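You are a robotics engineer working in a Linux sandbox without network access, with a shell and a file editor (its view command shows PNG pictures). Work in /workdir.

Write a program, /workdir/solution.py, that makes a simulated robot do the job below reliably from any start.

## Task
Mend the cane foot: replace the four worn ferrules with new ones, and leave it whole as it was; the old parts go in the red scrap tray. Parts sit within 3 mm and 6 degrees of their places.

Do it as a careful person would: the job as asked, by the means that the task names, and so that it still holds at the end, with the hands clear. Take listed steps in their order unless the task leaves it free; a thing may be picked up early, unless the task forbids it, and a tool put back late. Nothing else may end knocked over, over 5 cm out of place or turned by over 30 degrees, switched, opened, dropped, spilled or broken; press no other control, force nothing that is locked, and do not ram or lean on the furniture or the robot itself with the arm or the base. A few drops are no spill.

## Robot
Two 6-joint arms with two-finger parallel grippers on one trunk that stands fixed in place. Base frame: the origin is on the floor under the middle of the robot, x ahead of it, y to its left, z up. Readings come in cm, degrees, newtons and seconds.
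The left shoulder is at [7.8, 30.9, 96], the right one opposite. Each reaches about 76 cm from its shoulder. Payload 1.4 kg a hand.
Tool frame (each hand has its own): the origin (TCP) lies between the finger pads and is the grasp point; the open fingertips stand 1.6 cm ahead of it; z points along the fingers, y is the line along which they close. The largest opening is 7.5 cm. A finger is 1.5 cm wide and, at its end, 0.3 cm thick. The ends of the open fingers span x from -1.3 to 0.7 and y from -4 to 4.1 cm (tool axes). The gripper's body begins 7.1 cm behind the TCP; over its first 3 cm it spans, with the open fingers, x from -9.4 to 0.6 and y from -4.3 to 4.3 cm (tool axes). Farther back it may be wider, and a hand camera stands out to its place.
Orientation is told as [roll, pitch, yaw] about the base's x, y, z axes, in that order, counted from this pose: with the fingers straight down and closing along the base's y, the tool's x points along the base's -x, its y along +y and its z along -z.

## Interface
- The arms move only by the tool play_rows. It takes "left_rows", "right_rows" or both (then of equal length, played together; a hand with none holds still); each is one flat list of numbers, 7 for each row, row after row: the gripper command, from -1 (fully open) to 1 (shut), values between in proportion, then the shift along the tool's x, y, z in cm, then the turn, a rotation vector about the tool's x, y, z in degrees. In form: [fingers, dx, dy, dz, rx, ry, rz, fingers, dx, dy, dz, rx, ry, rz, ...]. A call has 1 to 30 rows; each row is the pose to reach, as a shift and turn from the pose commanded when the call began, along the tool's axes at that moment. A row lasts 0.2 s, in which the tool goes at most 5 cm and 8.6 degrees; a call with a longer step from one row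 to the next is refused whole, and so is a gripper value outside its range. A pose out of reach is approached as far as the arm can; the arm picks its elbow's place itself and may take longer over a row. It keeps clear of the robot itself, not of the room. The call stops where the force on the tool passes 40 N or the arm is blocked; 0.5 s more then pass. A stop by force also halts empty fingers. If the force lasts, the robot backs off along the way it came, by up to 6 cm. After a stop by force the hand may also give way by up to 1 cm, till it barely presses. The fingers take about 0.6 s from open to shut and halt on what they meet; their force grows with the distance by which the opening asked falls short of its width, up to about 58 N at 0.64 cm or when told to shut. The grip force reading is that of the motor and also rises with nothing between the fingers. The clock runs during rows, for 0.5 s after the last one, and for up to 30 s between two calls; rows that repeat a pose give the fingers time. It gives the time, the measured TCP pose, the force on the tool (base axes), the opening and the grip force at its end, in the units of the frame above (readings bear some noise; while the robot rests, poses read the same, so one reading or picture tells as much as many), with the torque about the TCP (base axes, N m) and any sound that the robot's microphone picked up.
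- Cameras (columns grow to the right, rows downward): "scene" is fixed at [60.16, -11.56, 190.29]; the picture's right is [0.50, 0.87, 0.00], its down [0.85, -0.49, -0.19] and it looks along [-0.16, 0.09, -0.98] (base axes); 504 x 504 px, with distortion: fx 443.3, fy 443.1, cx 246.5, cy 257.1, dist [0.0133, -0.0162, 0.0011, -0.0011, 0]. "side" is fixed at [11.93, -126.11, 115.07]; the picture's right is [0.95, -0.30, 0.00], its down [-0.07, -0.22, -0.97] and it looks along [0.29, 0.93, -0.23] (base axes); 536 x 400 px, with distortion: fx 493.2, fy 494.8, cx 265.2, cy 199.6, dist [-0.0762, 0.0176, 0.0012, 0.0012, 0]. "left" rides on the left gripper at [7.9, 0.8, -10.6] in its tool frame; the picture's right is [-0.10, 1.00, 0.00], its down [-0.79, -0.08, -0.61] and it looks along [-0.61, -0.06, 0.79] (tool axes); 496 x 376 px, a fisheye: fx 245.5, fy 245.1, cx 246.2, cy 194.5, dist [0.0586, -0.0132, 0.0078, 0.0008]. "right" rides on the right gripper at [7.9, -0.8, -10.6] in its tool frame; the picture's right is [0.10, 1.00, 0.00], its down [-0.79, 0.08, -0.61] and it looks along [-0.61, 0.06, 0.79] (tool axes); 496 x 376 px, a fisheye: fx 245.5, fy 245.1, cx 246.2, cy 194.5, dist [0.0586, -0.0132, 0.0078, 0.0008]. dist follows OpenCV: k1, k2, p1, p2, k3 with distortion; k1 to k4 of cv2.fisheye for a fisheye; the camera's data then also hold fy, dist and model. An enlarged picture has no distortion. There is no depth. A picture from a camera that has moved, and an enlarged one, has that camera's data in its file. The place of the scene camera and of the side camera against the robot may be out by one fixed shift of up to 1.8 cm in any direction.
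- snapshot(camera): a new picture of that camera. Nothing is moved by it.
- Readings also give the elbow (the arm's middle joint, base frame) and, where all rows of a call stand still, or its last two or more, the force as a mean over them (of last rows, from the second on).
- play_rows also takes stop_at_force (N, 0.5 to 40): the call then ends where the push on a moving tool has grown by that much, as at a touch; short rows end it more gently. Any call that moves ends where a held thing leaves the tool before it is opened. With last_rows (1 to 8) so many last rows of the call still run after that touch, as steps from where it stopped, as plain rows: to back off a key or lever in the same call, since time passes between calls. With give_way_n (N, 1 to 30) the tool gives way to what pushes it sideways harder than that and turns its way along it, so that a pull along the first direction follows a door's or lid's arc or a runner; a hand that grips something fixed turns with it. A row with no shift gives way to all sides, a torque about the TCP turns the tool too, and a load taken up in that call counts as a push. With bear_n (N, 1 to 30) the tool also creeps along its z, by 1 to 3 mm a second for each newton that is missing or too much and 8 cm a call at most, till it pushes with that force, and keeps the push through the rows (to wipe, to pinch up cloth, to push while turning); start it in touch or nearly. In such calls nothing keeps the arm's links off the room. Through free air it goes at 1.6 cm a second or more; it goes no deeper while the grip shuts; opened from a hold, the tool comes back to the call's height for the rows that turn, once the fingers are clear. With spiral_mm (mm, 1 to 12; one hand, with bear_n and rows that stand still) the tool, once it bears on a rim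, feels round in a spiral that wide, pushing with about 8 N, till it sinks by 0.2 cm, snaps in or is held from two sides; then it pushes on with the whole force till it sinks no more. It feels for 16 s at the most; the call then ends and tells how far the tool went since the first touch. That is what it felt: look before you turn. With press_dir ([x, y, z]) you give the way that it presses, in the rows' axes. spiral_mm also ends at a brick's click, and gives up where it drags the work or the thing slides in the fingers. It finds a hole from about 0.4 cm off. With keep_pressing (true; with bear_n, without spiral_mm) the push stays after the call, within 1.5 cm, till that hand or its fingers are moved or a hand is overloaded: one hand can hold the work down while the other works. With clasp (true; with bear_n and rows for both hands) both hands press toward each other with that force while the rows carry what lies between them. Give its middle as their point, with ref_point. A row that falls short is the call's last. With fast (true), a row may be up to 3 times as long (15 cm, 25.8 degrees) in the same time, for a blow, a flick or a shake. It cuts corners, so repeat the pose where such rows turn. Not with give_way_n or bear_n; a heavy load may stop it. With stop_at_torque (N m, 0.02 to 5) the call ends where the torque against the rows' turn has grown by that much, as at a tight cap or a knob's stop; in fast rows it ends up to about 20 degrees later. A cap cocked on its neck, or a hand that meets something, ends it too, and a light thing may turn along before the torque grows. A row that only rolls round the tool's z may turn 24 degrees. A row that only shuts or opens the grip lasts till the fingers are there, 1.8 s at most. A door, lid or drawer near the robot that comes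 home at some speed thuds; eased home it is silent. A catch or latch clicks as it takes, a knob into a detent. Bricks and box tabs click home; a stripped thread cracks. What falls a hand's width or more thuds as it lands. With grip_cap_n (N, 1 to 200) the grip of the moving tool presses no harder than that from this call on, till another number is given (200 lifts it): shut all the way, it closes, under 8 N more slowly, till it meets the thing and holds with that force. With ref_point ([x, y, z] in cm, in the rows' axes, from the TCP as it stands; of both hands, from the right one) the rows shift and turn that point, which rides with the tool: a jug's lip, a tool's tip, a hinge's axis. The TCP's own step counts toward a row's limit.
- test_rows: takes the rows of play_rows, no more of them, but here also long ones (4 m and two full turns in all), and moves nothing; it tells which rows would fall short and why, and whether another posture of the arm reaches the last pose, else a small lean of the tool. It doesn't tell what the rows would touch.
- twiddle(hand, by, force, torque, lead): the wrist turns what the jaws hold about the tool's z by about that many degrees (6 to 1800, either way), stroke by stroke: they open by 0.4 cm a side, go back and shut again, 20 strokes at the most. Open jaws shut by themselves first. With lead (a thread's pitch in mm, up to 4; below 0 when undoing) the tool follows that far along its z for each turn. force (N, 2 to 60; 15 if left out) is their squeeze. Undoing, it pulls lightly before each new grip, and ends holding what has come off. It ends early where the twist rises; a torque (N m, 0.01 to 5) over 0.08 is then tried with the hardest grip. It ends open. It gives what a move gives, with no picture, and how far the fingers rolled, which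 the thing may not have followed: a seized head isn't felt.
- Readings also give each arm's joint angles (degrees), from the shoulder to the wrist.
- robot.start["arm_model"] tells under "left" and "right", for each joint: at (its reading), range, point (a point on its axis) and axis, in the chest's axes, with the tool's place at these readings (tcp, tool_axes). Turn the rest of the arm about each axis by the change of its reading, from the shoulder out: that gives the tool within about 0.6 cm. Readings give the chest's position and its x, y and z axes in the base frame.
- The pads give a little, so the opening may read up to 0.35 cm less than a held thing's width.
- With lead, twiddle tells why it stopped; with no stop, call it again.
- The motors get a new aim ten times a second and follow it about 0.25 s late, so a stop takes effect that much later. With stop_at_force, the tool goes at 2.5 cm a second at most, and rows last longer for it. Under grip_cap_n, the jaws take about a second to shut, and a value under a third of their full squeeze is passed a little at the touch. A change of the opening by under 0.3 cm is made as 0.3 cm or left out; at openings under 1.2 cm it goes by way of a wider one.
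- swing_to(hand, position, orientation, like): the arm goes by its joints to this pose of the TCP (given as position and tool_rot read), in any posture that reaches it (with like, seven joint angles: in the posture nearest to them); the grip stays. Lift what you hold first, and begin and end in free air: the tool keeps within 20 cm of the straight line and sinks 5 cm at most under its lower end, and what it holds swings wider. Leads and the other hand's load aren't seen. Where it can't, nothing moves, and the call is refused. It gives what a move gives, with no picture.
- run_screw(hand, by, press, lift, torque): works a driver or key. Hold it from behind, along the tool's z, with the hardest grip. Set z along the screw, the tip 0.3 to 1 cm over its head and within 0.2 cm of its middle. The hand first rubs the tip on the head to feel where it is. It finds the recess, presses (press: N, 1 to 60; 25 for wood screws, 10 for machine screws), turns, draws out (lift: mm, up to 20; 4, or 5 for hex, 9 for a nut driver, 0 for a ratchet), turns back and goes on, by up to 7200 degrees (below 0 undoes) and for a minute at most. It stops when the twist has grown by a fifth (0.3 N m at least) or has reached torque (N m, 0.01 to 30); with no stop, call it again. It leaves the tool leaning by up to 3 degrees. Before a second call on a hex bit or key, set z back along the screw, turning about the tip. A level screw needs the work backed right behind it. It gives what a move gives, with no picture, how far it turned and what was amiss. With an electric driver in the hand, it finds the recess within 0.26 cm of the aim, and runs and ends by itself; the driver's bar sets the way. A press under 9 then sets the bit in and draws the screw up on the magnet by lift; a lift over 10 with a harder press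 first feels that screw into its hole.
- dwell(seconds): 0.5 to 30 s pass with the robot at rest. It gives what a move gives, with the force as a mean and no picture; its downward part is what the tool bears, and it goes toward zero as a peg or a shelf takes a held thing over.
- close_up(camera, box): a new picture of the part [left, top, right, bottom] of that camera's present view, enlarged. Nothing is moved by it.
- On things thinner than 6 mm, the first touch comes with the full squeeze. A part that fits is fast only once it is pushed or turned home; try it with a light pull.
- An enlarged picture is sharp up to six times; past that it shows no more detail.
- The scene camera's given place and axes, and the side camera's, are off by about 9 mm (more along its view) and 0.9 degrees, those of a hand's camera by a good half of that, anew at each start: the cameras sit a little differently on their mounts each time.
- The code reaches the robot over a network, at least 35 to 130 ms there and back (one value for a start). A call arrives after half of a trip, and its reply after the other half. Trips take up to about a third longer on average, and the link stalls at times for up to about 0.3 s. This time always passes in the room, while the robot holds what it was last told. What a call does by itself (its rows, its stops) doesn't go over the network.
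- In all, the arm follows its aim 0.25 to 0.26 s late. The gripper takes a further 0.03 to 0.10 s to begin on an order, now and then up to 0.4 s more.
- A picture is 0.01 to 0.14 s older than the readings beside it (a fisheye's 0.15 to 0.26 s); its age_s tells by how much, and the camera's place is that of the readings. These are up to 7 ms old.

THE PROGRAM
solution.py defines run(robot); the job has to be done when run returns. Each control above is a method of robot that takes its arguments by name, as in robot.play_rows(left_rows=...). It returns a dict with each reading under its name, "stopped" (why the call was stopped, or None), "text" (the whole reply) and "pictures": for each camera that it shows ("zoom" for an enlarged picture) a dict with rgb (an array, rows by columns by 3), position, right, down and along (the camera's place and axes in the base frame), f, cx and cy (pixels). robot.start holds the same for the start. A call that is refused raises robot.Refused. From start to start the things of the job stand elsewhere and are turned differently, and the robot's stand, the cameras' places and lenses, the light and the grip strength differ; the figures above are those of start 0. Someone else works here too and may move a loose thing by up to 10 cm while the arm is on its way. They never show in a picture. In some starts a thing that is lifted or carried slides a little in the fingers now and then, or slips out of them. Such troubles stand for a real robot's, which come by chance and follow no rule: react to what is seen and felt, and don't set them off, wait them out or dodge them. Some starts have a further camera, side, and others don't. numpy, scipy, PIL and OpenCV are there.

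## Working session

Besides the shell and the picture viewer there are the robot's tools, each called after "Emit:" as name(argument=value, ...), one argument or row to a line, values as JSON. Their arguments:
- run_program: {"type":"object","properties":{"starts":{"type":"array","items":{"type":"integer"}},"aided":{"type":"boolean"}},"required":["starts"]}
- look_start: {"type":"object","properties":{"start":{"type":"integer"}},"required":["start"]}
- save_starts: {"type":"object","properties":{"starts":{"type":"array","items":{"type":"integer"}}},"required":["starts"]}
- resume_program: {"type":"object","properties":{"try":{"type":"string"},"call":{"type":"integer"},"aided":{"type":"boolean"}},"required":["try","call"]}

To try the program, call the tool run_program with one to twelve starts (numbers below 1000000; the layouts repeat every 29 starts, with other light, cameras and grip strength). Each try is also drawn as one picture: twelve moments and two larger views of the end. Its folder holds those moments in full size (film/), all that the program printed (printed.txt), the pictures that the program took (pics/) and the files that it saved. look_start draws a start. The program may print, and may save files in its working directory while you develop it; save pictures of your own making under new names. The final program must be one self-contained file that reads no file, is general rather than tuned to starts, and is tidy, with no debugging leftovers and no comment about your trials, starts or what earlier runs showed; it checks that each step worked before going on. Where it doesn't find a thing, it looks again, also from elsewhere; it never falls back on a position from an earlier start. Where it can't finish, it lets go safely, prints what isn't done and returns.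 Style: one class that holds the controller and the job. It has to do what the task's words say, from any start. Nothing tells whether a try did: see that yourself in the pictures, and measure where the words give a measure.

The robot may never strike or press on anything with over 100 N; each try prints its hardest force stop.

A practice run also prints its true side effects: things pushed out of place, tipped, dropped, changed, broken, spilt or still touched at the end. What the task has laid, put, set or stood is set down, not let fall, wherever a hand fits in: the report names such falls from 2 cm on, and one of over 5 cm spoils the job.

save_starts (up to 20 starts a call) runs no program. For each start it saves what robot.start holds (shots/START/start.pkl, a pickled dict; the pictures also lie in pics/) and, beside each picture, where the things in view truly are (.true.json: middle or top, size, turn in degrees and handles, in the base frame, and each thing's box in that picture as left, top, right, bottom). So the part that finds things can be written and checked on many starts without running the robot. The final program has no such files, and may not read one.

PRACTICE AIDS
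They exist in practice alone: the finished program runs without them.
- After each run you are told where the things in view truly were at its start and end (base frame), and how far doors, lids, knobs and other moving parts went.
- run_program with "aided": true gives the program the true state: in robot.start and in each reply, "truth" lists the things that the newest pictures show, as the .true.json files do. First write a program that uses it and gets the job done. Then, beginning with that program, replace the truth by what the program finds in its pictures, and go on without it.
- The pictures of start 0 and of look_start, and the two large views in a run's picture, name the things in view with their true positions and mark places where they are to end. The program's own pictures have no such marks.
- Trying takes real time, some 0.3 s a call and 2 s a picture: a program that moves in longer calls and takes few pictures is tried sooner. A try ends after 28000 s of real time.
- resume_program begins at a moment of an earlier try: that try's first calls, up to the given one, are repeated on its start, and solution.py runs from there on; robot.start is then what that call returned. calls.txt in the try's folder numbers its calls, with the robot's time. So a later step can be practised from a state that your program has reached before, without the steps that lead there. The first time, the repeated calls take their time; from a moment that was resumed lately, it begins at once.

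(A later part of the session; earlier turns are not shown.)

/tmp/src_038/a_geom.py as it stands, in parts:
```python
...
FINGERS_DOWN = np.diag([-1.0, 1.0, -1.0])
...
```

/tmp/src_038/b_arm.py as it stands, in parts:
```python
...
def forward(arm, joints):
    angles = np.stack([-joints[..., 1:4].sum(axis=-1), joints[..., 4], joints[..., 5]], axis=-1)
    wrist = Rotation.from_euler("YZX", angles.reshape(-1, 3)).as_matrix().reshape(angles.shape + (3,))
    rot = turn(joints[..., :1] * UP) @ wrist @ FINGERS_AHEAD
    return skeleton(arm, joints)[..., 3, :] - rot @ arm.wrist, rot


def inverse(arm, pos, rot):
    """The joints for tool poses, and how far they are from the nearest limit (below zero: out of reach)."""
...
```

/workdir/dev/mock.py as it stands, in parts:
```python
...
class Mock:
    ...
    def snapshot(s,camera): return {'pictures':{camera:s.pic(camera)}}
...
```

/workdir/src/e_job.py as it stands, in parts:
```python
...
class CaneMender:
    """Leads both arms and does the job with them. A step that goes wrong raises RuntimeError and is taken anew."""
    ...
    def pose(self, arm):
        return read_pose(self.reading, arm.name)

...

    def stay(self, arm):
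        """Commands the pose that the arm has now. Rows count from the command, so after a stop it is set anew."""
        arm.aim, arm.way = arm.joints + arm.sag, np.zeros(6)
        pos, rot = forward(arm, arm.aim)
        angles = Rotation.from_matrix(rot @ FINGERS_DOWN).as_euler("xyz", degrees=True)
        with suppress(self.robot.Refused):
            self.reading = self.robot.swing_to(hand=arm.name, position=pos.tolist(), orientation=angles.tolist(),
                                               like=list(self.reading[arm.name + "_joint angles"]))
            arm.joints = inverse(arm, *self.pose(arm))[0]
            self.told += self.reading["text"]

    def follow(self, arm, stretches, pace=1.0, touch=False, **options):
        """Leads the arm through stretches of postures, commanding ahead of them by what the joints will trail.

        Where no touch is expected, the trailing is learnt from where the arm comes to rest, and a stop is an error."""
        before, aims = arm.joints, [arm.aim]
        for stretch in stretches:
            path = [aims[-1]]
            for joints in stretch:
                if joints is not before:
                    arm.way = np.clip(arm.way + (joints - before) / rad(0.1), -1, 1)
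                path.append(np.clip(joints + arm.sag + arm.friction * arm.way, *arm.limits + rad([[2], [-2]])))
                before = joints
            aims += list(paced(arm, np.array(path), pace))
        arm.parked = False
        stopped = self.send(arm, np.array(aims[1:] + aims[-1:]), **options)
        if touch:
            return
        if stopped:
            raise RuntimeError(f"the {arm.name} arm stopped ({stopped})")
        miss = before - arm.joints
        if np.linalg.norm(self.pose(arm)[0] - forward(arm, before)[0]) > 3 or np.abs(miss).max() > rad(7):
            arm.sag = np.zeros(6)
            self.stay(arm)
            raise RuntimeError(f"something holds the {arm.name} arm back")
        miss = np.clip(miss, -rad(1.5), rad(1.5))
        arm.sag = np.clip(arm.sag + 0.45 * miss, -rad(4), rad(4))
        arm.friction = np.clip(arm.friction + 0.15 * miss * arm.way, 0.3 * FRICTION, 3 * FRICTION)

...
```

```bash
cd /workdir && cat /tmp/mock_0.txt; cp solution.py /tmp/solution_final1.py; rm -rf /tmp/src_039; cp -r src /tmp/src_039
```

```text
Done: four new ferrules are fitted, and the worn ones are in the scrap tray.
```

Emit:
run_program(
  starts=[5000,5001,5002,5003,5004,5005,5006,5007,5008,5009,5010,5011],
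)

```text
start 5000: the program ran to its end; ended at 501 s after 242 calls; force stops 0; side effects: none; picture: runs/039_start5000/film.png
truly, at the start (base frame, cm): new ferrule middle [47.0, 4.4, 75.4], turned -73.0 degrees; new ferrule middle [63.8, 3.3, 75.4], turned -136.0 degrees; new ferrule middle [46.1, 23.8, 76.0], turned -128.0 degrees; new ferrule middle [44.4, 44.6, 75.4], turned 148.0 degrees; worn ferrule middle [42.5, -14.5, 84.4], turned -90.0 degrees; worn ferrule middle [54.5, -14.5, 84.4], turned -90.0 degrees; worn ferrule middle [42.5, -31.5, 84.4], turned -90.0 degrees; worn ferrule middle [54.5, -31.5, 84.4], turned -90.0 degrees; red scrap tray top [57.9, -40.0, 74.4], turned -114.0 degrees; peg board middle [53.5, 29.1, 75.3], turned -59.0 degrees
truly, at the end (base frame, cm): new ferrule middle [42.5, -31.5, 84.4], turned 170.0 degrees; new ferrule middle [42.5, -14.5, 84.4], turned -137.0 degrees; new ferrule middle [54.5, -31.5, 84.4], turned 135.0 degrees; new ferrule middle [54.5, -14.5, 84.4], turned 100.0 degrees; worn ferrule middle [53.7, -36.1, 76.7], turned -47.0 degrees; worn ferrule middle [63.3, -41.4, 76.4], turned -86.0 degrees; worn ferrule middle [52.6, -39.8, 76.4], turned -102.0 degrees; worn ferrule middle [56.9, -41.9, 76.4], turned -90.0 degrees; red scrap tray top [57.9, -40.0, 74.4], turned -114.0 degrees
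Done: four new ferrules are fitted, and the worn ones are in the scrap tray.

start 5001: the program ran to its end; ended at 522 s after 253 calls; force stops 1, the hardest at 40 N; side effects: none; picture: runs/039_start5001/film.png
truly, at the start (base frame, cm): new ferrule middle [51.1, 3.0, 75.4], turned -137.0 degrees; new ferrule middle [53.8, 22.7, 75.4], turned 117.0 degrees; new ferrule middle [45.4, 25.7, 75.4], turned 58.0 degrees; new ferrule middle [61.4, 5.5, 75.4], turned 8.0 degrees; worn ferrule middle [42.5, -14.5, 84.4], turned -90.0 degrees; worn ferrule middle [54.5, -14.5, 84.4], turned -90.0 degrees; worn ferrule middle [42.5, -31.5, 84.4], turned -90.0 degrees; worn ferrule middle [54.5, -31.5, 84.4], turned -90.0 degrees; red scrap tray top [56.5, -39.1, 74.4], turned -45.0 degrees; peg board middle [49.2, 34.5, 75.3], turned -81.0 degrees; scrap tray middle [56.5, -39.1, 75.7], turned -45.0 degrees
truly, at the end (base frame, cm): new ferrule middle [42.5, -31.5, 84.4], turned 144.0 degrees; new ferrule middle [54.5, -31.5, 84.4], turned 168.0 degrees; new ferrule middle [54.5, -14.5, 84.4], turned -135.0 degrees; new ferrule middle [42.5, -14.5, 84.4], turned -149.0 degrees; worn ferrule middle [53.5, -45.3, 76.4], turned -79.0 degrees; worn ferrule middle [59.0, -39.5, 76.4], turned -78.0 degrees; worn ferrule middle [50.1, -40.5, 76.4], turned -89.0 degrees; worn ferrule middle [56.9, -42.8, 76.4], turned -87.0 degrees; red scrap tray top [56.6, -39.1, 74.4], turned -45.0 degrees; peg board middle [49.2, 34.5, 75.3], turned -81.0 degrees
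Trouble: something holds the right arm back
Done: four new ferrules are fitted, and the worn ones are in the scrap tray.

start 5002: the program ran to its end; ended at 510 s after 234 calls; force stops 0; side effects: none; picture: runs/039_start5002/film.png
truly, at the start (base frame, cm): new ferrule middle [47.8, 7.5, 75.4], turned -103.0 degrees; new ferrule middle [61.6, 36.4, 75.4], turned 140.0 degrees; new ferrule middle [45.8, 2.0, 75.4], turned -75.0 degrees; new ferrule middle [44.3, 20.2, 75.4], turned 70.0 degrees; worn ferrule middle [42.5, -14.5, 84.4], turned -90.0 degrees; worn ferrule middle [54.5, -14.5, 84.4], turned -90.0 degrees; worn ferrule middle [42.5, -31.5, 84.4], turned -90.0 degrees; worn ferrule middle [54.5, -31.5, 84.4], turned -90.0 degrees; red scrap tray top [53.0, -44.5, 74.4], turned -90.0 degrees; peg board middle [50.0, 32.0, 75.3], turned -90.0 degrees
truly, at the end (base frame, cm): new ferrule middle [42.5, -14.5, 84.4], turned -167.0 degrees; new ferrule middle [54.5, -14.5, 84.4], turned 171.0 degrees; new ferrule middle [42.5, -31.5, 84.4], turned 174.0 degrees; new ferrule middle [54.5, -31.5, 84.4], turned 153.0 degrees; worn ferrule middle [45.5, -47.4, 76.4], turned -82.0 degrees; worn ferrule middle [59.7, -41.2, 76.4], turned -81.0 degrees; worn ferrule middle [54.7, -44.9, 76.4], turned -91.0 degrees; worn ferrule middle [50.3, -43.0, 76.4], turned -91.0 degrees; red scrap tray top [53.1, -44.5, 74.4], turned -90.0 degrees; peg board middle [50.0, 32.0, 75.3], turned -90.0 degrees; scrap tray middle [53.1, -44.5, 75.7], turned -90.0 degrees
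Done: four new ferrules are fitted, and the worn ones are in the scrap tray.

start 5003: the program ran to its end; ended at 527 s after 251 calls; force stops 0; side effects: none; picture: runs/039_start5003/film.png
truly, at the start (base frame, cm): new ferrule middle [29.6, 39.7, 75.4], turned 131.0 degrees; new ferrule middle [13.0, 64.7, 75.4], turned 92.0 degrees; new ferrule middle [36.7, 22.4, 75.4], turned -140.0 degrees; new ferrule middle [26.6, 25.9, 75.4], turned -136.0 degrees; worn ferrule middle [40.3, 12.7, 84.4], turned -45.0 degrees; worn ferrule middle [48.8, 21.2, 84.4], turned -45.0 degrees; worn ferrule middle [52.3, 0.7, 84.4], turned -45.0 degrees; worn ferrule middle [60.8, 9.2, 84.4], turned -45.0 degrees; red scrap tray top [68.9, -1.1, 74.4], turned -45.0 degrees; peg board middle [12.7, 50.9, 75.3], turned -45.0 degrees; cane leaflet middle [61.2, 51.7, 87.3], turned -25.0 degrees; scrap tray middle [68.9, -1.1, 75.7], turned -45.0 degrees
truly, at the end (base frame, cm): new ferrule middle [52.3, 0.7, 84.4], turned -166.0 degrees; new ferrule middle [60.8, 9.2, 84.4], turned -146.0 degrees; new ferrule middle [40.3, 12.7, 84.4], turned 108.0 degrees; new ferrule middle [48.8, 21.2, 84.4], turned 126.0 degrees; worn ferrule middle [68.7, -6.3, 76.4], turned -39.0 degrees; worn ferrule middle [67.0, 2.1, 76.4], turned -100.0 degrees; worn ferrule middle [66.2, -1.0, 76.4], turned -6.0 degrees; worn ferrule middle [63.5, -4.5, 76.4], turned -28.0 degrees; red scrap tray top [68.9, -1.2, 74.4], turned -45.0 degrees; peg board middle [12.7, 50.9, 75.3], turned -45.0 degrees
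Done: four new ferrules are fitted, and the worn ones are in the scrap tray.

start 5004: the program ran to its end; ended at 506 s after 235 calls; force stops 0; side effects: none; picture: runs/039_start5004/film.png
truly, at the start (base frame, cm): new ferrule middle [51.2, 14.6, 75.4], turned 64.0 degrees; new ferrule middle [41.2, 18.4, 75.4], turned -106.0 degrees; new ferrule middle [54.5, 17.8, 75.4], turned 130.0 degrees; new ferrule middle [48.6, 31.1, 76.6], turned 115.0 degrees; worn ferrule middle [42.5, -9.5, 84.4], turned -90.0 degrees; worn ferrule middle [54.5, -9.5, 84.4], turned -90.0 degrees; worn ferrule middle [42.5, -26.5, 84.4], turned -90.0 degrees; worn ferrule middle [54.5, -26.5, 84.4], turned -90.0 degrees; red scrap tray top [61.0, -33.1, 74.4], turned -79.0 degrees; peg board middle [54.5, 31.4, 75.3], turned -73.0 degrees
truly, at the end (base frame, cm): new ferrule middle [42.5, -26.5, 84.4], turned -138.0 degrees; new ferrule middle [54.5, -26.5, 84.4], turned -171.0 degrees; new ferrule middle [42.5, -9.5, 84.4], turned 46.0 degrees; new ferrule middle [54.5, -9.5, 84.4], turned -138.0 degrees; worn ferrule middle [54.2, -30.6, 76.4], turned -34.0 degrees; worn ferrule middle [65.1, -32.6, 76.4], turned -88.0 degrees; worn ferrule middle [60.9, -33.5, 76.4], turned -95.0 degrees; worn ferrule middle [56.0, -35.4, 76.4], turned -85.0 degrees; red scrap tray top [61.1, -33.1, 74.4], turned -79.0 degrees
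Done: four new ferrules are fitted, and the worn ones are in the scrap tray.

start 5005: the program ran to its end; ended at 513 s after 243 calls; force stops 0; side effects: none; picture: runs/039_start5005/film.png
truly, at the start (base frame, cm): new ferrule middle [52.8, 45.1, 75.4], turned 165.0 degrees; new ferrule middle [51.1, 18.7, 75.4], turned 168.0 degrees; new ferrule middle [44.8, 43.2, 75.4], turned 132.0 degrees; new ferrule middle [42.8, 20.9, 75.4], turned 58.0 degrees; worn ferrule middle [42.5, -14.5, 84.4], turned -90.0 degrees; worn ferrule middle [54.5, -14.5, 84.4], turned -90.0 degrees; worn ferrule middle [42.5, -31.5, 84.4], turned -90.0 degrees; worn ferrule middle [54.5, -31.5, 84.4], turned -90.0 degrees; red scrap tray top [59.2, -39.1, 74.4], turned 86.0 degrees; peg board middle [48.9, 32.4, 75.3], turned -70.0 degrees; scrap tray middle [59.2, -39.1, 75.7], turned 86.0 degrees
truly, at the end (base frame, cm): new ferrule middle [54.5, -14.5, 84.4], turned -129.0 degrees; new ferrule middle [42.5, -31.5, 84.4], turned 134.0 degrees; new ferrule middle [54.5, -31.5, 84.4], turned -44.0 degrees; new ferrule middle [42.5, -14.5, 84.4], turned -144.0 degrees; worn ferrule middle [65.6, -41.7, 76.4], turned -132.0 degrees; worn ferrule middle [64.1, -35.9, 76.4], turned -102.0 degrees; worn ferrule middle [60.6, -40.3, 76.4], turned -108.0 degrees; worn ferrule middle [55.4, -40.1, 76.4], turned -88.0 degrees; red scrap tray top [59.4, -39.1, 74.4], turned 86.0 degrees; peg board middle [48.9, 32.4, 75.3], turned -70.0 degrees
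Done: four new ferrules are fitted, and the worn ones are in the scrap tray.

start 5006: the program ran to its end; ended at 522 s after 252 calls; force stops 0; side effects: none; picture: runs/039_start5006/film.png
truly, at the start (base frame, cm): new ferrule middle [55.3, 14.6, 75.4], turned 133.0 degrees; new ferrule middle [61.9, 33.2, 75.4], turned -164.0 degrees; new ferrule middle [53.1, 18.0, 76.0], turned -104.0 degrees; new ferrule middle [42.7, 41.3, 75.4], turned -139.0 degrees; worn ferrule middle [42.5, -14.5, 84.4], turned -90.0 degrees; worn ferrule middle [54.5, -14.5, 84.4], turned -90.0 degrees; worn ferrule middle [42.5, -31.5, 84.4], turned -90.0 degrees; worn ferrule middle [54.5, -31.5, 84.4], turned -90.0 degrees; red scrap tray top [56.2, -40.2, 74.4], turned 35.0 degrees; peg board middle [49.6, 27.8, 75.3], turned -98.0 degrees; scrap tray middle [56.2, -40.2, 75.7], turned 35.0 degrees
truly, at the end (base frame, cm): new ferrule middle [42.5, -31.5, 84.4], turned -135.0 degrees; new ferrule middle [54.5, -31.5, 84.4], turned 140.0 degrees; new ferrule middle [42.5, -14.5, 84.4], turned 172.0 degrees; new ferrule middle [54.5, -14.5, 84.4], turned 170.0 degrees; worn ferrule middle [50.1, -36.7, 76.4], turned -72.0 degrees; worn ferrule middle [56.6, -47.1, 76.4], turned -82.0 degrees; worn ferrule middle [58.7, -42.0, 76.4], turned -100.0 degrees; worn ferrule middle [53.4, -40.9, 76.4], turned -93.0 degrees; red scrap tray top [56.2, -40.2, 74.4], turned 35.0 degrees; peg board middle [49.6, 27.8, 75.3], turned -98.0 degrees
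Done: four new ferrules are fitted, and the worn ones are in the scrap tray.

start 5007: the program ran to its end; ended at 588 s after 278 calls; force stops 0; side effects: none; picture: runs/039_start5007/film.png
truly, at the start (base frame, cm): new ferrule middle [41.1, 20.4, 75.4], turned 131.0 degrees; new ferrule middle [57.2, 38.0, 75.4], turned 25.0 degrees; new ferrule middle [62.2, 24.9, 75.4], turned 108.0 degrees; new ferrule middle [47.3, 44.2, 75.4], turned 150.0 degrees; worn ferrule middle [42.5, -14.5, 84.4], turned -90.0 degrees; worn ferrule middle [54.5, -14.5, 84.4], turned -90.0 degrees; worn ferrule middle [42.5, -31.5, 84.4], turned -90.0 degrees; worn ferrule middle [54.5, -31.5, 84.4], turned -90.0 degrees; red scrap tray top [53.8, -41.5, 74.4], turned -104.0 degrees; peg board middle [49.2, 32.8, 75.3], turned -86.0 degrees; scrap tray middle [53.8, -41.5, 75.7], turned -104.0 degrees
truly, at the end (base frame, cm): new ferrule middle [42.5, -31.5, 84.4], turned 135.0 degrees; new ferrule middle [54.5, -31.5, 84.4], turned 88.0 degrees; new ferrule middle [42.5, -14.5, 84.4], turned -168.0 degrees; new ferrule middle [54.5, -14.5, 84.4], turned -140.0 degrees; worn ferrule middle [61.3, -39.5, 76.4], turned -114.0 degrees; worn ferrule middle [56.5, -42.9, 76.4], turned -93.0 degrees; worn ferrule middle [46.8, -40.0, 76.4], turned -100.0 degrees; worn ferrule middle [52.3, -40.5, 76.4], turned -85.0 degrees; red scrap tray top [53.9, -41.5, 74.4], turned -104.0 degrees; peg board middle [49.2, 32.8, 75.3], turned -86.0 degrees; scrap tray middle [53.9, -41.5, 75.7], turned -104.0 degrees
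Trouble: a ferrule has shifted in the fingers
Done: four new ferrules are fitted, and the worn ones are in the scrap tray.

start 5008: the program ran to its end; ended at 537 s after 246 calls; force stops 0; side effects: none; picture: runs/039_start5008/film.png
truly, at the start (base frame, cm): new ferrule middle [57.6, 16.7, 75.4], turned -77.0 degrees; new ferrule middle [55.0, 42.5, 75.4], turned 160.0 degrees; new ferrule middle [39.9, -1.5, 75.4], turned -150.0 degrees; new ferrule middle [57.1, 12.8, 75.4], turned 112.0 degrees; worn ferrule middle [42.5, -14.5, 84.4], turned -90.0 degrees; worn ferrule middle [54.5, -14.5, 84.4], turned -90.0 degrees; worn ferrule middle [42.5, -31.5, 84.4], turned -90.0 degrees; worn ferrule middle [54.5, -31.5, 84.4], turned -90.0 degrees; red scrap tray top [53.0, -44.5, 74.4], turned -90.0 degrees; peg board middle [50.2, 29.9, 75.3], turned -83.0 degrees
truly, at the end (base frame, cm): new ferrule middle [54.5, -31.5, 84.4], turned -134.0 degrees; new ferrule middle [54.5, -14.5, 84.4], turned -137.0 degrees; new ferrule middle [42.5, -31.5, 84.4], turned -160.0 degrees; new ferrule middle [42.5, -14.5, 84.4], turned -157.0 degrees; worn ferrule middle [59.0, -47.0, 76.4], turned -89.0 degrees; worn ferrule middle [48.6, -48.2, 76.4], turned -96.0 degrees; worn ferrule middle [54.9, -43.0, 76.4], turned -89.0 degrees; worn ferrule middle [48.2, -42.8, 76.4], turned -91.0 degrees; red scrap tray top [53.0, -44.5, 74.4], turned -90.0 degrees; peg board middle [50.2, 29.9, 75.3], turned -83.0 degrees; scrap tray middle [53.0, -44.5, 75.7], turned -90.0 degrees
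Done: four new ferrules are fitted, and the worn ones are in the scrap tray.

start 5009: the program ran to its end; ended at 528 s after 251 calls; force stops 0; side effects: none; picture: runs/039_start5009/film.png
truly, at the start (base frame, cm): new ferrule middle [55.5, 26.8, 75.4], turned -30.0 degrees; new ferrule middle [42.8, 30.0, 75.4], turned -151.0 degrees; new ferrule middle [48.1, 16.2, 75.4], turned -169.0 degrees; new ferrule middle [43.3, 53.7, 75.4], turned 38.0 degrees; worn ferrule middle [37.5, -4.5, 84.4], turned -90.0 degrees; worn ferrule middle [49.5, -4.5, 84.4], turned -90.0 degrees; worn ferrule middle [37.5, -21.5, 84.4], turned -90.0 degrees; worn ferrule middle [49.5, -21.5, 84.4], turned -90.0 degrees; red scrap tray top [48.9, -30.7, 74.4], turned 23.0 degrees; peg board middle [45.0, 42.0, 75.3], turned -90.0 degrees; scrap tray middle [48.9, -30.7, 75.7], turned 23.0 degrees
truly, at the end (base frame, cm): new ferrule middle [37.5, -4.5, 84.4], turned -80.0 degrees; new ferrule middle [49.5, -21.5, 84.4], turned 118.0 degrees; new ferrule middle [37.5, -21.5, 84.4], turned 170.0 degrees; new ferrule middle [49.5, -4.5, 84.4], turned -117.0 degrees; worn ferrule middle [42.7, -28.0, 76.4], turned -101.0 degrees; worn ferrule middle [48.8, -29.0, 76.4], turned -93.0 degrees; worn ferrule middle [53.3, -33.5, 76.4], turned -88.0 degrees; worn ferrule middle [47.1, -34.8, 76.4], turned -86.0 degrees; red scrap tray top [49.2, -30.6, 74.4], turned 23.0 degrees; peg board middle [45.0, 42.0, 75.3], turned -90.0 degrees; scrap tray middle [49.2, -30.6, 75.7], turned 23.0 degrees
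Trouble: a ferrule has shifted in the fingers
Done: four new ferrules are fitted, and the worn ones are in the scrap tray.

start 5010: the program ran to its end; ended at 508 s after 237 calls; force stops 0; side effects: none; picture: runs/039_start5010/film.png
truly, at the start (base frame, cm): new ferrule middle [53.6, 18.9, 75.4], turned 125.0 degrees; new ferrule middle [46.8, 42.8, 75.4], turned -105.0 degrees; new ferrule middle [52.9, 9.4, 75.4], turned -150.0 degrees; new ferrule middle [63.0, 24.1, 75.4], turned 59.0 degrees; worn ferrule middle [42.5, -14.5, 84.4], turned -90.0 degrees; worn ferrule middle [54.5, -14.5, 84.4], turned -90.0 degrees; worn ferrule middle [42.5, -31.5, 84.4], turned -90.0 degrees; worn ferrule middle [54.5, -31.5, 84.4], turned -90.0 degrees; red scrap tray top [63.1, -35.6, 74.4], turned -176.0 degrees; peg board middle [50.0, 32.0, 75.3], turned -90.0 degrees
truly, at the end (base frame, cm): new ferrule middle [42.5, -14.5, 84.4], turned -177.0 degrees; new ferrule middle [54.5, -14.5, 84.4], turned -140.0 degrees; new ferrule middle [42.5, -31.5, 84.4], turned 120.0 degrees; new ferrule middle [54.5, -31.5, 84.4], turned 167.0 degrees; worn ferrule middle [65.4, -32.6, 75.8], turned -66.0 degrees; worn ferrule middle [66.0, -38.5, 76.4], turned -96.0 degrees; worn ferrule middle [62.1, -33.8, 76.4], turned -84.0 degrees; worn ferrule middle [62.2, -38.7, 76.4], turned -84.0 degrees; red scrap tray top [63.3, -35.6, 74.4], turned -176.0 degrees; peg board middle [50.0, 32.0, 75.3], turned -90.0 degrees
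Done: four new ferrules are fitted, and the worn ones are in the scrap tray.

start 5011: the program ran to its end; ended at 542 s after 248 calls; force stops 0; side effects: none; picture: runs/039_start5011/film.png
truly, at the start (base frame, cm): new ferrule middle [57.4, 17.1, 75.4], turned 180.0 degrees; new ferrule middle [63.0, 4.0, 75.4], turned -80.0 degrees; new ferrule middle [45.7, 13.7, 75.4], turned -118.0 degrees; new ferrule middle [41.9, 42.7, 75.4], turned 138.0 degrees; worn ferrule middle [42.5, -14.5, 84.4], turned -90.0 degrees; worn ferrule middle [54.5, -14.5, 84.4], turned -90.0 degrees; worn ferrule middle [42.5, -31.5, 84.4], turned -90.0 degrees; worn ferrule middle [54.5, -31.5, 84.4], turned -90.0 degrees; red scrap tray top [53.0, -44.5, 74.4], turned -90.0 degrees; peg board middle [50.0, 32.0, 75.3], turned -90.0 degrees
truly, at the end (base frame, cm): new ferrule middle [54.5, -31.5, 84.4], turned 122.0 degrees; new ferrule middle [42.5, -31.5, 84.4], turned -171.0 degrees; new ferrule middle [42.5, -14.5, 84.4], turned -153.0 degrees; new ferrule middle [54.5, -14.5, 84.4], turned -114.0 degrees; worn ferrule middle [46.0, -40.8, 76.4], turned -105.0 degrees; worn ferrule middle [55.8, -43.4, 76.4], turned -88.0 degrees; worn ferrule middle [47.0, -45.8, 76.4], turned -87.0 degrees; worn ferrule middle [50.5, -42.1, 76.4], turned -90.0 degrees; red scrap tray top [53.1, -44.4, 74.4], turned -90.0 degrees; scrap tray middle [53.1, -44.4, 75.7], turned -90.0 degrees; peg board middle [50.0, 32.0, 75.3], turned -90.0 degrees
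Done: four new ferrules are fitted, and the worn ones are in the scrap tray.
```

```bash
cd /workdir && cmp solution.py /tmp/solution_final1.py && echo same; ls runs/039_start5001 runs/039_start5001/film; grep -nE -i "force|stop|block" runs/039_start5001/calls.txt | cut -c1-260 | head -30; head -5 runs/039_start5001/calls.txt | cut -c1-300
```

```text
same
runs/039_start5001:
calls.txt
film
film.png
pics
printed.txt
solution.py

runs/039_start5001/film:
00_0s.png
01_16s.png
02_44s.png
03_65s.png
04_90s.png
05_126s.png
06_147s.png
07_215s.png
08_279s.png
09_351s.png
10_497s.png
11_522s.png
1 2.9 s play_rows
2 5.3 s play_rows
3 5.3 s snapshot
4 5.5 s close_up
5 8.5 s play_rows
```

View /workdir/runs/039_start5001/film.png

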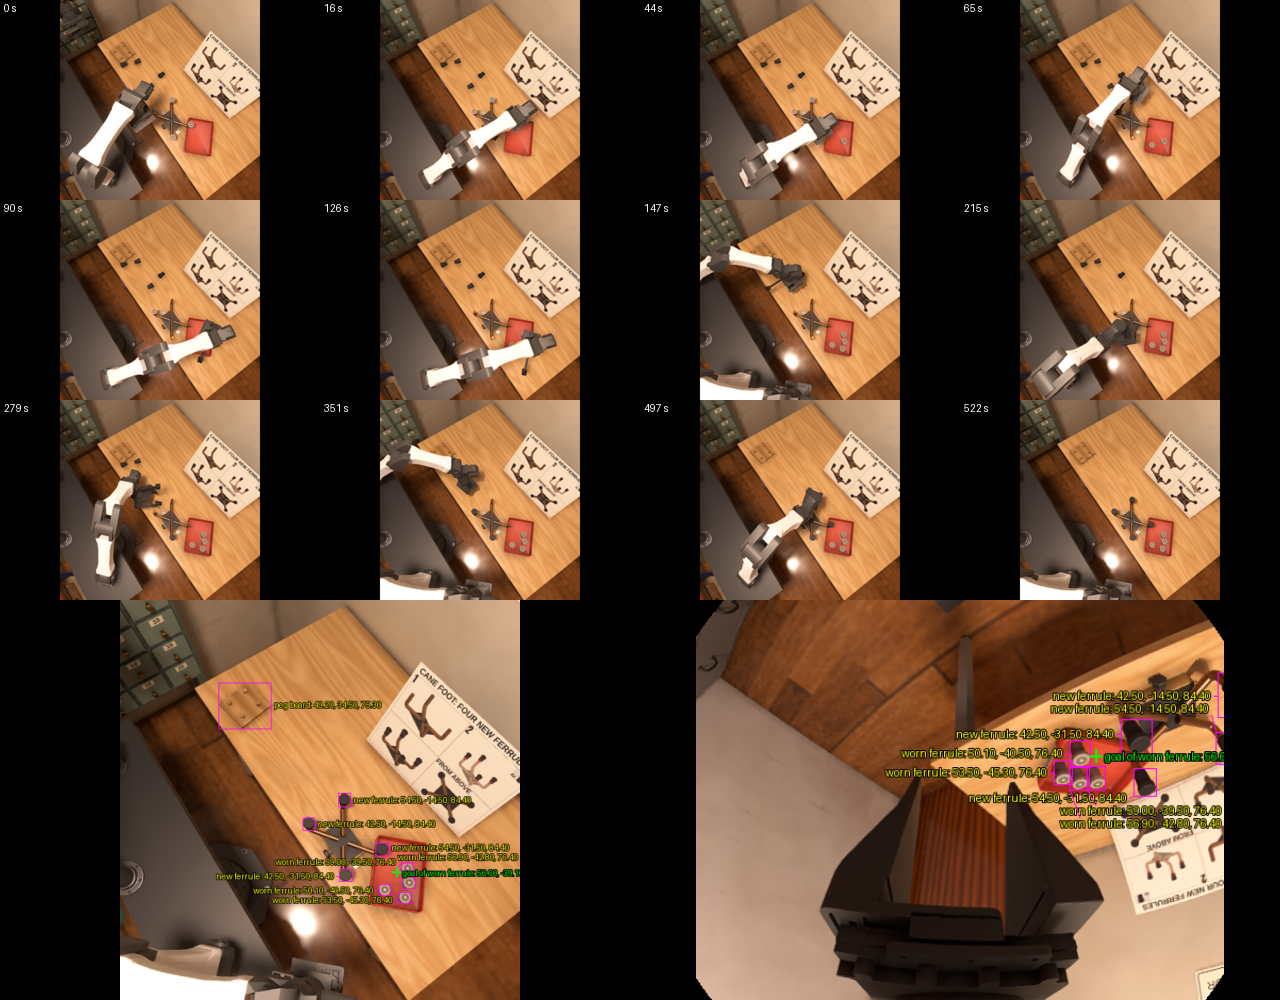

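```bash
cd /workdir && grep -n -B4 -A3 swing_to runs/039_start5001/calls.txt | cut -d- -f2- | cut -d: -f2- | tr '\n' ';' | fold -w 200; echo; sed -n 40,80p runs/039_start5001/calls.txt | tr '\n' ';' | fold -w 200; ls runs/039_start5001/pics | head -30 | tr '\n' ' '
```

```text
14 22.1 s play_rows;15 23.3 s play_rows;16 26.3 s play_rows;17 28.0 s play_rows;18 28.8 s swing_to;19 30.2 s play_rows;20 33.0 s play_rows;21 33.1 s snapshot;-;41 70.0 s play_rows;42 71.6 s play_rows;
43 72.8 s play_rows;44 75.2 s play_rows;45 76.0 s swing_to;46 78.0 s play_rows;47 78.6 s swing_to;48 80.0 s play_rows;49 85.2 s play_rows;50 86.0 s swing_to;51 86.8 s swing_to;52 89.0 s play_rows;53 9
0.4 s play_rows;54 92.2 s play_rows;
40 67.2 s play_rows;41 70.0 s play_rows;42 71.6 s play_rows;43 72.8 s play_rows;44 75.2 s play_rows;45 76.0 s swing_to;46 78.0 s play_rows;47 78.6 s swing_to;48 80.0 s play_rows;49 85.2 s play_rows;50
 86.0 s swing_to;51 86.8 s swing_to;52 89.0 s play_rows;53 90.4 s play_rows;54 92.2 s play_rows;55 92.3 s snapshot;56 94.1 s play_rows;57 95.7 s play_rows;58 97.5 s play_rows;59 100.9 s play_rows;60 1
01.0 s snapshot;61 101.9 s close_up;62 102.4 s close_up;63 103.0 s close_up;64 104.2 s close_up;65 104.8 s close_up;66 105.4 s close_up;67 109.8 s play_rows;68 109.8 s close_up;69 112.2 s play_rows;70
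 114.5 s play_rows;71 116.1 s play_rows;72 117.3 s play_rows;73 119.7 s play_rows;74 121.1 s play_rows;75 126.3 s play_rows;76 126.4 s snapshot;77 128.2 s play_rows;78 129.8 s play_rows;79 131.6 s pla
y_rows;80 135.0 s play_rows;000_left.json 000_left.png 000_right.json 000_right.png 000_scene.json 000_scene.png 000_side.json 000_side.png 004_scene.json 004_scene.png 005_zoom.json 005_zoom.png 007_zoom.json 007_zoom.png 009_zoom.json 009_zoom.png 012_zoom.json 012_zoom.png 027_scene.json 027_scene.png 033_zoom.json 033_zoom.png 044_scene.json 044_scene.png 050_zoom.json 050_zoom.png 070_scene.json 070_scene.png 076_scene.json 076_scene.png 
```

```bash
cd /workdir && cat > solution.py <<'E'
def run(robot):
    r = robot.start
    print(r["stopped"], "|", r["text"][:260].replace("\n", " "))
    print({k: r[k] for k in ("right_position", "right_tool_rot", "right_force", "right_gripper_width")})
    robot.snapshot(camera="side")
    robot.snapshot(camera="right")
E
```

```text
(no output)
```

Emit:
resume_program(
  try="039_start5001",
  call=49,
)

```text
start 5001: the program ran to its end; ended at 85 s after 2 calls; force stops 1, the hardest at 40 N; side effects: quad worn is still touched; picture: runs/040_start5001/film.png
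truly, at the start (base frame, cm): new ferrule middle [51.1, 3.0, 75.4], turned -137.0 degrees; new ferrule middle [53.8, 22.7, 75.4], turned 117.0 degrees; new ferrule middle [45.4, 25.7, 75.4], turned 58.0 degrees; new ferrule middle [61.4, 5.5, 75.4], turned 8.0 degrees; worn ferrule middle [42.5, -14.5, 84.4], turned -90.0 degrees; worn ferrule middle [54.5, -14.5, 84.4], turned -90.0 degrees; worn ferrule middle [42.5, -31.5, 84.4], turned -90.0 degrees; worn ferrule middle [54.5, -31.5, 84.4], turned -90.0 degrees; red scrap tray top [56.5, -39.1, 74.4], turned -45.0 degrees; peg board middle [49.2, 34.5, 75.3], turned -81.0 degrees; scrap tray middle [56.5, -39.1, 75.7], turned -45.0 degrees
truly, at the end (base frame, cm): new ferrule middle [51.1, 3.0, 75.4], turned -137.0 degrees; new ferrule middle [53.8, 22.7, 75.4], turned 117.0 degrees; new ferrule middle [45.4, 25.7, 75.4], turned 58.0 degrees; new ferrule middle [61.4, 5.5, 75.4], turned 8.0 degrees; worn ferrule middle [42.5, -14.5, 84.4], turned -90.0 degrees; worn ferrule middle [57.0, -40.1, 79.0], turned -77.0 degrees; worn ferrule middle [50.1, -40.5, 76.4], turned -89.0 degrees; worn ferrule middle [56.9, -42.8, 76.4], turned -87.0 degrees; red scrap tray top [56.5, -39.1, 74.4], turned -45.0 degrees; scrap tray middle [56.5, -39.1, 75.7], turned -45.0 degrees; cane leaflet middle [86.6, -19.4, 87.3], turned -86.0 degrees; peg board middle [49.2, 34.5, 75.3], turned -81.0 degrees
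None | t: 85.2 left_position: [21.26, 45.45, 102.43] left_tool_rot: [-0.3, -18.2, 45.3] left_force: [0.0, 0.7, -0.2] left_wrist_torque: [0.0, -0.01, -0.01] left_gripper_width: 7.5 left_finger_force: 0.0 left_joint angles: [-45.6, -18.1, 0.0, 109.2, 70.8, 89.6, -0.2] 
{'right_position': [57.23, -40.18, 80.63], 'right_tool_rot': [3.4, -27.2, 26.3], 'right_force': [0.0, -0.1, 2.7], 'right_gripper_width': 3.11}
```

Emit:
resume_program(
  try="039_start5001",
  call=46,
)

```text
start 5001: the program ran to its end; ended at 79 s after 2 calls; force stops 0; side effects: quad worn is still touched; picture: runs/041_start5001/film.png
truly, at the start (base frame, cm): new ferrule middle [51.1, 3.0, 75.4], turned -137.0 degrees; new ferrule middle [53.8, 22.7, 75.4], turned 117.0 degrees; new ferrule middle [45.4, 25.7, 75.4], turned 58.0 degrees; new ferrule middle [61.4, 5.5, 75.4], turned 8.0 degrees; worn ferrule middle [42.5, -14.5, 84.4], turned -90.0 degrees; worn ferrule middle [54.5, -14.5, 84.4], turned -90.0 degrees; worn ferrule middle [42.5, -31.5, 84.4], turned -90.0 degrees; worn ferrule middle [54.5, -31.5, 84.4], turned -90.0 degrees; red scrap tray top [56.5, -39.1, 74.4], turned -45.0 degrees; peg board middle [49.2, 34.5, 75.3], turned -81.0 degrees; scrap tray middle [56.5, -39.1, 75.7], turned -45.0 degrees
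truly, at the end (base frame, cm): new ferrule middle [51.1, 3.0, 75.4], turned -137.0 degrees; new ferrule middle [53.8, 22.7, 75.4], turned 117.0 degrees; new ferrule middle [45.4, 25.7, 75.4], turned 58.0 degrees; new ferrule middle [61.4, 5.5, 75.4], turned 8.0 degrees; worn ferrule middle [42.5, -14.5, 84.4], turned -90.0 degrees; worn ferrule middle [56.5, -13.8, 86.7], turned -90.0 degrees; worn ferrule middle [50.1, -40.5, 76.4], turned -89.0 degrees; worn ferrule middle [56.9, -42.6, 76.4], turned -87.0 degrees; red scrap tray top [56.5, -39.1, 74.4], turned -45.0 degrees; scrap tray middle [56.5, -39.1, 75.7], turned -45.0 degrees; cane leaflet middle [86.6, -19.4, 87.3], turned -86.0 degrees; peg board middle [49.2, 34.5, 75.3], turned -81.0 degrees
stopped in row 8 (right hand): the arm was blocked; the commanded pose is now the measured one | t: 78.0 left_position: [21.26, 45.44, 102.43] left_tool_rot: [-0.3, -18.2, 45.3] left_force: [-0.1, 0.7, -0.2] left_wrist_torque: [0.01, -0.03, -0.01] left_gripper_width: 7.5 left_finger_force: 0.0 left_joint angles: [-45.6, -18.1, 0.0, 109.2, 70.8, 89.6, -0.2
{'right_position': [57.66, -13.35, 92.72], 'right_tool_rot': [2.0, -37.7, 14.0], 'right_force': [-2.7, -0.8, 4.9], 'right_gripper_width': 3.11}
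```

Emit:
resume_program(
  try="039_start5001",
  call=44,
)

```text
start 5001: the program ran to its end; ended at 75 s after 2 calls; force stops 0; side effects: quad worn is still touched; picture: runs/042_start5001/film.png
truly, at the start (base frame, cm): new ferrule middle [51.1, 3.0, 75.4], turned -137.0 degrees; new ferrule middle [53.8, 22.7, 75.4], turned 117.0 degrees; new ferrule middle [45.4, 25.7, 75.4], turned 58.0 degrees; new ferrule middle [61.4, 5.5, 75.4], turned 8.0 degrees; worn ferrule middle [42.5, -14.5, 84.4], turned -90.0 degrees; worn ferrule middle [54.5, -14.5, 84.4], turned -90.0 degrees; worn ferrule middle [42.5, -31.5, 84.4], turned -90.0 degrees; worn ferrule middle [54.5, -31.5, 84.4], turned -90.0 degrees; red scrap tray top [56.5, -39.1, 74.4], turned -45.0 degrees; peg board middle [49.2, 34.5, 75.3], turned -81.0 degrees; scrap tray middle [56.5, -39.1, 75.7], turned -45.0 degrees
truly, at the end (base frame, cm): new ferrule middle [51.1, 3.0, 75.4], turned -137.0 degrees; new ferrule middle [53.8, 22.7, 75.4], turned 117.0 degrees; new ferrule middle [45.4, 25.7, 75.4], turned 58.0 degrees; new ferrule middle [61.4, 5.5, 75.4], turned 8.0 degrees; worn ferrule middle [42.5, -14.5, 84.4], turned -90.0 degrees; worn ferrule middle [54.5, -14.5, 84.4], turned -90.0 degrees; worn ferrule middle [50.1, -40.5, 76.4], turned -89.0 degrees; worn ferrule middle [56.9, -42.6, 76.4], turned -87.0 degrees; red scrap tray top [56.5, -39.1, 74.4], turned -45.0 degrees; scrap tray middle [56.5, -39.1, 75.7], turned -45.0 degrees; cane leaflet middle [86.6, -19.4, 87.3], turned -86.0 degrees; peg board middle [49.2, 34.5, 75.3], turned -81.0 degrees
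stopped in row 10 (right hand): the arm was blocked; the commanded pose is now the measured one | t: 75.2 left_position: [21.26, 45.45, 102.43] left_tool_rot: [-0.3, -18.2, 45.3] left_force: [0.0, 0.7, -0.2] left_wrist_torque: [0.0, -0.02, -0.01] left_gripper_width: 7.5 left_finger_force: 0.0 left_joint angles: [-45.5, -18.1, 0.0, 109.2, 70.8, 89.6, -0.2] 
{'right_position': [54.75, -14.28, 86.35], 'right_tool_rot': [1.2, -26.8, 14.4], 'right_force': [0.7, -0.1, -2.4], 'right_gripper_width': 3.11}
```

Emit:
resume_program(
  try="039_start5001",
  call=17,
)

```text
start 5001: the program ran to its end; ended at 28 s after 2 calls; force stops 0; side effects: quad worn is still touched; picture: runs/043_start5001/film.png
truly, at the start (base frame, cm): new ferrule middle [51.1, 3.0, 75.4], turned -137.0 degrees; new ferrule middle [53.8, 22.7, 75.4], turned 117.0 degrees; new ferrule middle [45.4, 25.7, 75.4], turned 58.0 degrees; new ferrule middle [61.4, 5.5, 75.4], turned 8.0 degrees; worn ferrule middle [42.5, -14.5, 84.4], turned -90.0 degrees; worn ferrule middle [54.5, -14.5, 84.4], turned -90.0 degrees; worn ferrule middle [42.5, -31.5, 84.4], turned -90.0 degrees; worn ferrule middle [54.5, -31.5, 84.4], turned -90.0 degrees; red scrap tray top [56.5, -39.1, 74.4], turned -45.0 degrees; peg board middle [49.2, 34.5, 75.3], turned -81.0 degrees; scrap tray middle [56.5, -39.1, 75.7], turned -45.0 degrees
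truly, at the end (base frame, cm): new ferrule middle [51.1, 3.0, 75.4], turned -137.0 degrees; new ferrule middle [53.8, 22.7, 75.4], turned 117.0 degrees; new ferrule middle [45.4, 25.7, 75.4], turned 58.0 degrees; new ferrule middle [61.4, 5.5, 75.4], turned 8.0 degrees; worn ferrule middle [42.5, -14.5, 84.4], turned -90.0 degrees; worn ferrule middle [54.5, -14.5, 84.4], turned -90.0 degrees; worn ferrule middle [42.5, -31.5, 84.4], turned -90.0 degrees; worn ferrule middle [56.6, -31.5, 85.1], turned -91.0 degrees; red scrap tray top [56.5, -39.1, 74.4], turned -45.0 degrees; scrap tray middle [56.5, -39.1, 75.7], turned -45.0 degrees; cane leaflet middle [86.6, -19.4, 87.3], turned -86.0 degrees; peg board middle [49.2, 34.5, 75.3], turned -81.0 degrees
stopped in row 6 (right hand): the arm was blocked; the commanded pose is now the measured one | t: 28.0 left_position: [21.26, 45.44, 102.43] left_tool_rot: [-0.3, -18.2, 45.3] left_force: [0.2, 0.6, -0.1] left_wrist_torque: [0.0, -0.01, -0.01] left_gripper_width: 7.5 left_finger_force: 0.0 left_joint angles: [-45.5, -18.1, 0.0, 109.2, 70.8, 89.6, -0.2] 
{'right_position': [58.04, -31.59, 92.16], 'right_tool_rot': [-0.7, -32.0, 0.2], 'right_force': [0.5, -0.3, 1.0], 'right_gripper_width': 3.08}
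```

```bash
cd /workdir && cp /tmp/solution_final1.py solution.py && cmp solution.py runs/039_start5001/solution.py && echo restored; ls -d runs/04*
```

```text
restored
runs/040_start5001
runs/041_start5001
runs/042_start5001
runs/043_start5001
```

```bash
cd /workdir && cp runs/040_start5001/solution.py solution.py && cat solution.py
```

```text
def run(robot):
    r = robot.start
    print(r["stopped"], "|", r["text"][:260].replace("\n", " "))
    print({k: r[k] for k in ("right_position", "right_tool_rot", "right_force", "right_gripper_width")})
    robot.snapshot(camera="side")
    robot.snapshot(camera="right")
```

Emit:
resume_program(
  try="039_start5001",
  call=47,
)

```text
start 5001: the program ran to its end; ended at 79 s after 2 calls; force stops 1, the hardest at 40 N; side effects: quad worn is still touched; picture: runs/044_start5001/film.png
truly, at the start (base frame, cm): new ferrule middle [51.1, 3.0, 75.4], turned -137.0 degrees; new ferrule middle [53.8, 22.7, 75.4], turned 117.0 degrees; new ferrule middle [45.4, 25.7, 75.4], turned 58.0 degrees; new ferrule middle [61.4, 5.5, 75.4], turned 8.0 degrees; worn ferrule middle [42.5, -14.5, 84.4], turned -90.0 degrees; worn ferrule middle [54.5, -14.5, 84.4], turned -90.0 degrees; worn ferrule middle [42.5, -31.5, 84.4], turned -90.0 degrees; worn ferrule middle [54.5, -31.5, 84.4], turned -90.0 degrees; red scrap tray top [56.5, -39.1, 74.4], turned -45.0 degrees; peg board middle [49.2, 34.5, 75.3], turned -81.0 degrees; scrap tray middle [56.5, -39.1, 75.7], turned -45.0 degrees
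truly, at the end (base frame, cm): new ferrule middle [51.1, 3.0, 75.4], turned -137.0 degrees; new ferrule middle [53.8, 22.7, 75.4], turned 117.0 degrees; new ferrule middle [45.4, 25.7, 75.4], turned 58.0 degrees; new ferrule middle [61.4, 5.5, 75.4], turned 8.0 degrees; worn ferrule middle [42.5, -14.5, 84.4], turned -90.0 degrees; worn ferrule middle [56.5, -13.8, 86.7], turned -90.0 degrees; worn ferrule middle [50.1, -40.5, 76.4], turned -89.0 degrees; worn ferrule middle [56.9, -42.6, 76.4], turned -87.0 degrees; red scrap tray top [56.5, -39.1, 74.4], turned -45.0 degrees; scrap tray middle [56.5, -39.1, 75.7], turned -45.0 degrees; cane leaflet middle [86.6, -19.4, 87.3], turned -86.0 degrees; peg board middle [49.2, 34.5, 75.3], turned -81.0 degrees
stopped (right hand): the force on the tool passed its limit at 40 N (the readings are from after the stop); the commanded pose is now the measured one | t: 78.6 left_position: [21.26, 45.45, 102.43] left_tool_rot: [-0.3, -18.2, 45.3] left_force: [0.0, 0.7, -0.2] left_wrist_torque: [0.0, -0.02, -0.01] left_gripper_width: 7.5 left_finger_force: 0.0 left_joint angles: [-45.5, -18.1, 0.0, 109.2, 70.8, 89.6, -0.2] 
{'right_position': [56.65, -13.61, 88.59], 'right_tool_rot': [1.6, -32.3, 14.3], 'right_force': [0.3, 0.0, -0.4], 'right_gripper_width': 3.11}
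```

```bash
cd /workdir && cp /tmp/solution_final1.py solution.py && cmp solution.py runs/039_start5001/solution.py && echo restored; ls runs/044_start5001/pics; cat runs/044_start5001/printed.txt
```

```text
restored
063_side.json
063_side.png
064_right.json
064_right.png
stopped (right hand): the force on the tool passed its limit at 40 N (the readings are from after the stop); the commanded pose is now the measured one | t: 78.6 left_position: [21.26, 45.45, 102.43] left_tool_rot: [-0.3, -18.2, 45.3] left_force: [0.0, 0.7, -0.2] left_wrist_torque: [0.0, -0.02, -0.01] left_gripper_width: 7.5 left_finger_force: 0.0 left_joint angles: [-45.5, -18.1, 0.0, 109.2, 70.8, 89.6, -0.2] 
{'right_position': [56.65, -13.61, 88.59], 'right_tool_rot': [1.6, -32.3, 14.3], 'right_force': [0.3, 0.0, -0.4], 'right_gripper_width': 3.11}
```

```bash
cd /workdir && python - <<'E'
s=open('src/e_job.py').read()
a=s[s.index('    def stay(self, arm):'):s.index('    def follow(self')]
b='''    def stay(self, arm):
        """Commands the pose that the arm has now. Rows count from the command, so after a stop it is set anew."""
        with suppress(self.robot.Refused):
            for _ in range(4):              # setting it is a move too, and may be stopped in its turn
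                arm.aim, arm.way = arm.joints + arm.sag, np.zeros(6)
                pos, rot = forward(arm, arm.aim)
                angles = Rotation.from_matrix(rot @ FINGERS_DOWN).as_euler("xyz", degrees=True)
                self.reading = self.robot.swing_to(hand=arm.name, position=pos.tolist(), orientation=angles.tolist(),
                                                   like=list(self.reading[arm.name + "_joint angles"]))
                arm.joints = inverse(arm, *self.pose(arm))[0]
                self.told += self.reading["text"]
                if not self.reading["stopped"]:
                    break

'''
open('src/e_job.py','w').write(s.replace(a,b))
E
python dev/build.py && awk 'length>120' solution.py; diff /tmp/solution_final1.py solution.py; cp solution.py /tmp/solution_final2.py
cat > /tmp/stay_test.py <<'E'
# the mock with a re-sync that is stopped once, its command falling 4 cm
import sys,importlib.util
sys.path.insert(0,'/workdir/dev')
from mock import *
class M(Mock):
    def swing_to(s,hand,position,orientation,like):
        s.n=getattr(s,'n',0)+1
        if s.n==1:
            r=super().swing_to(hand,np.array(position)-[0,0,4],orientation,like);r['stopped']='force';return r
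        return super().swing_to(hand,position,orientation,like)
for f in ('/tmp/solution_final1.py','/workdir/solution.py'):
    sp=importlib.util.spec_from_file_location('sol',f);m=importlib.util.module_from_spec(sp);sp.loader.exec_module(m)
    r=M(0);j=m.CaneMender(r);a=j.arms[1];j.stay(a)
    print(f,'swings',r.n,'aim - command',(m.forward(a,a.aim)[0]-r.arm['right'].cmd[0]).round(2))
E
python /tmp/stay_test.py
```

```text
930,932d929
<         arm.aim, arm.way = arm.joints + arm.sag, np.zeros(6)
<         pos, rot = forward(arm, arm.aim)
<         angles = Rotation.from_matrix(rot @ FINGERS_DOWN).as_euler("xyz", degrees=True)
934,937c931,940
<             self.reading = self.robot.swing_to(hand=arm.name, position=pos.tolist(), orientation=angles.tolist(),
<                                                like=list(self.reading[arm.name + "_joint angles"]))
<             arm.joints = inverse(arm, *self.pose(arm))[0]
<             self.told += self.reading["text"]
---
>             for _ in range(4):              # setting it is a move too, and may be stopped in its turn
>                 arm.aim, arm.way = arm.joints + arm.sag, np.zeros(6)
>                 pos, rot = forward(arm, arm.aim)
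>                 angles = Rotation.from_matrix(rot @ FINGERS_DOWN).as_euler("xyz", degrees=True)
>                 self.reading = self.robot.swing_to(hand=arm.name, position=pos.tolist(), orientation=angles.tolist(),
>                                                    like=list(self.reading[arm.name + "_joint angles"]))
>                 arm.joints = inverse(arm, *self.pose(arm))[0]
>                 self.told += self.reading["text"]
>                 if not self.reading["stopped"]:
>                     break
/tmp/solution_final1.py swings 1 aim - command [0. 0. 4.]
/workdir/solution.py swings 2 aim - command [0. 0. 0.]
```

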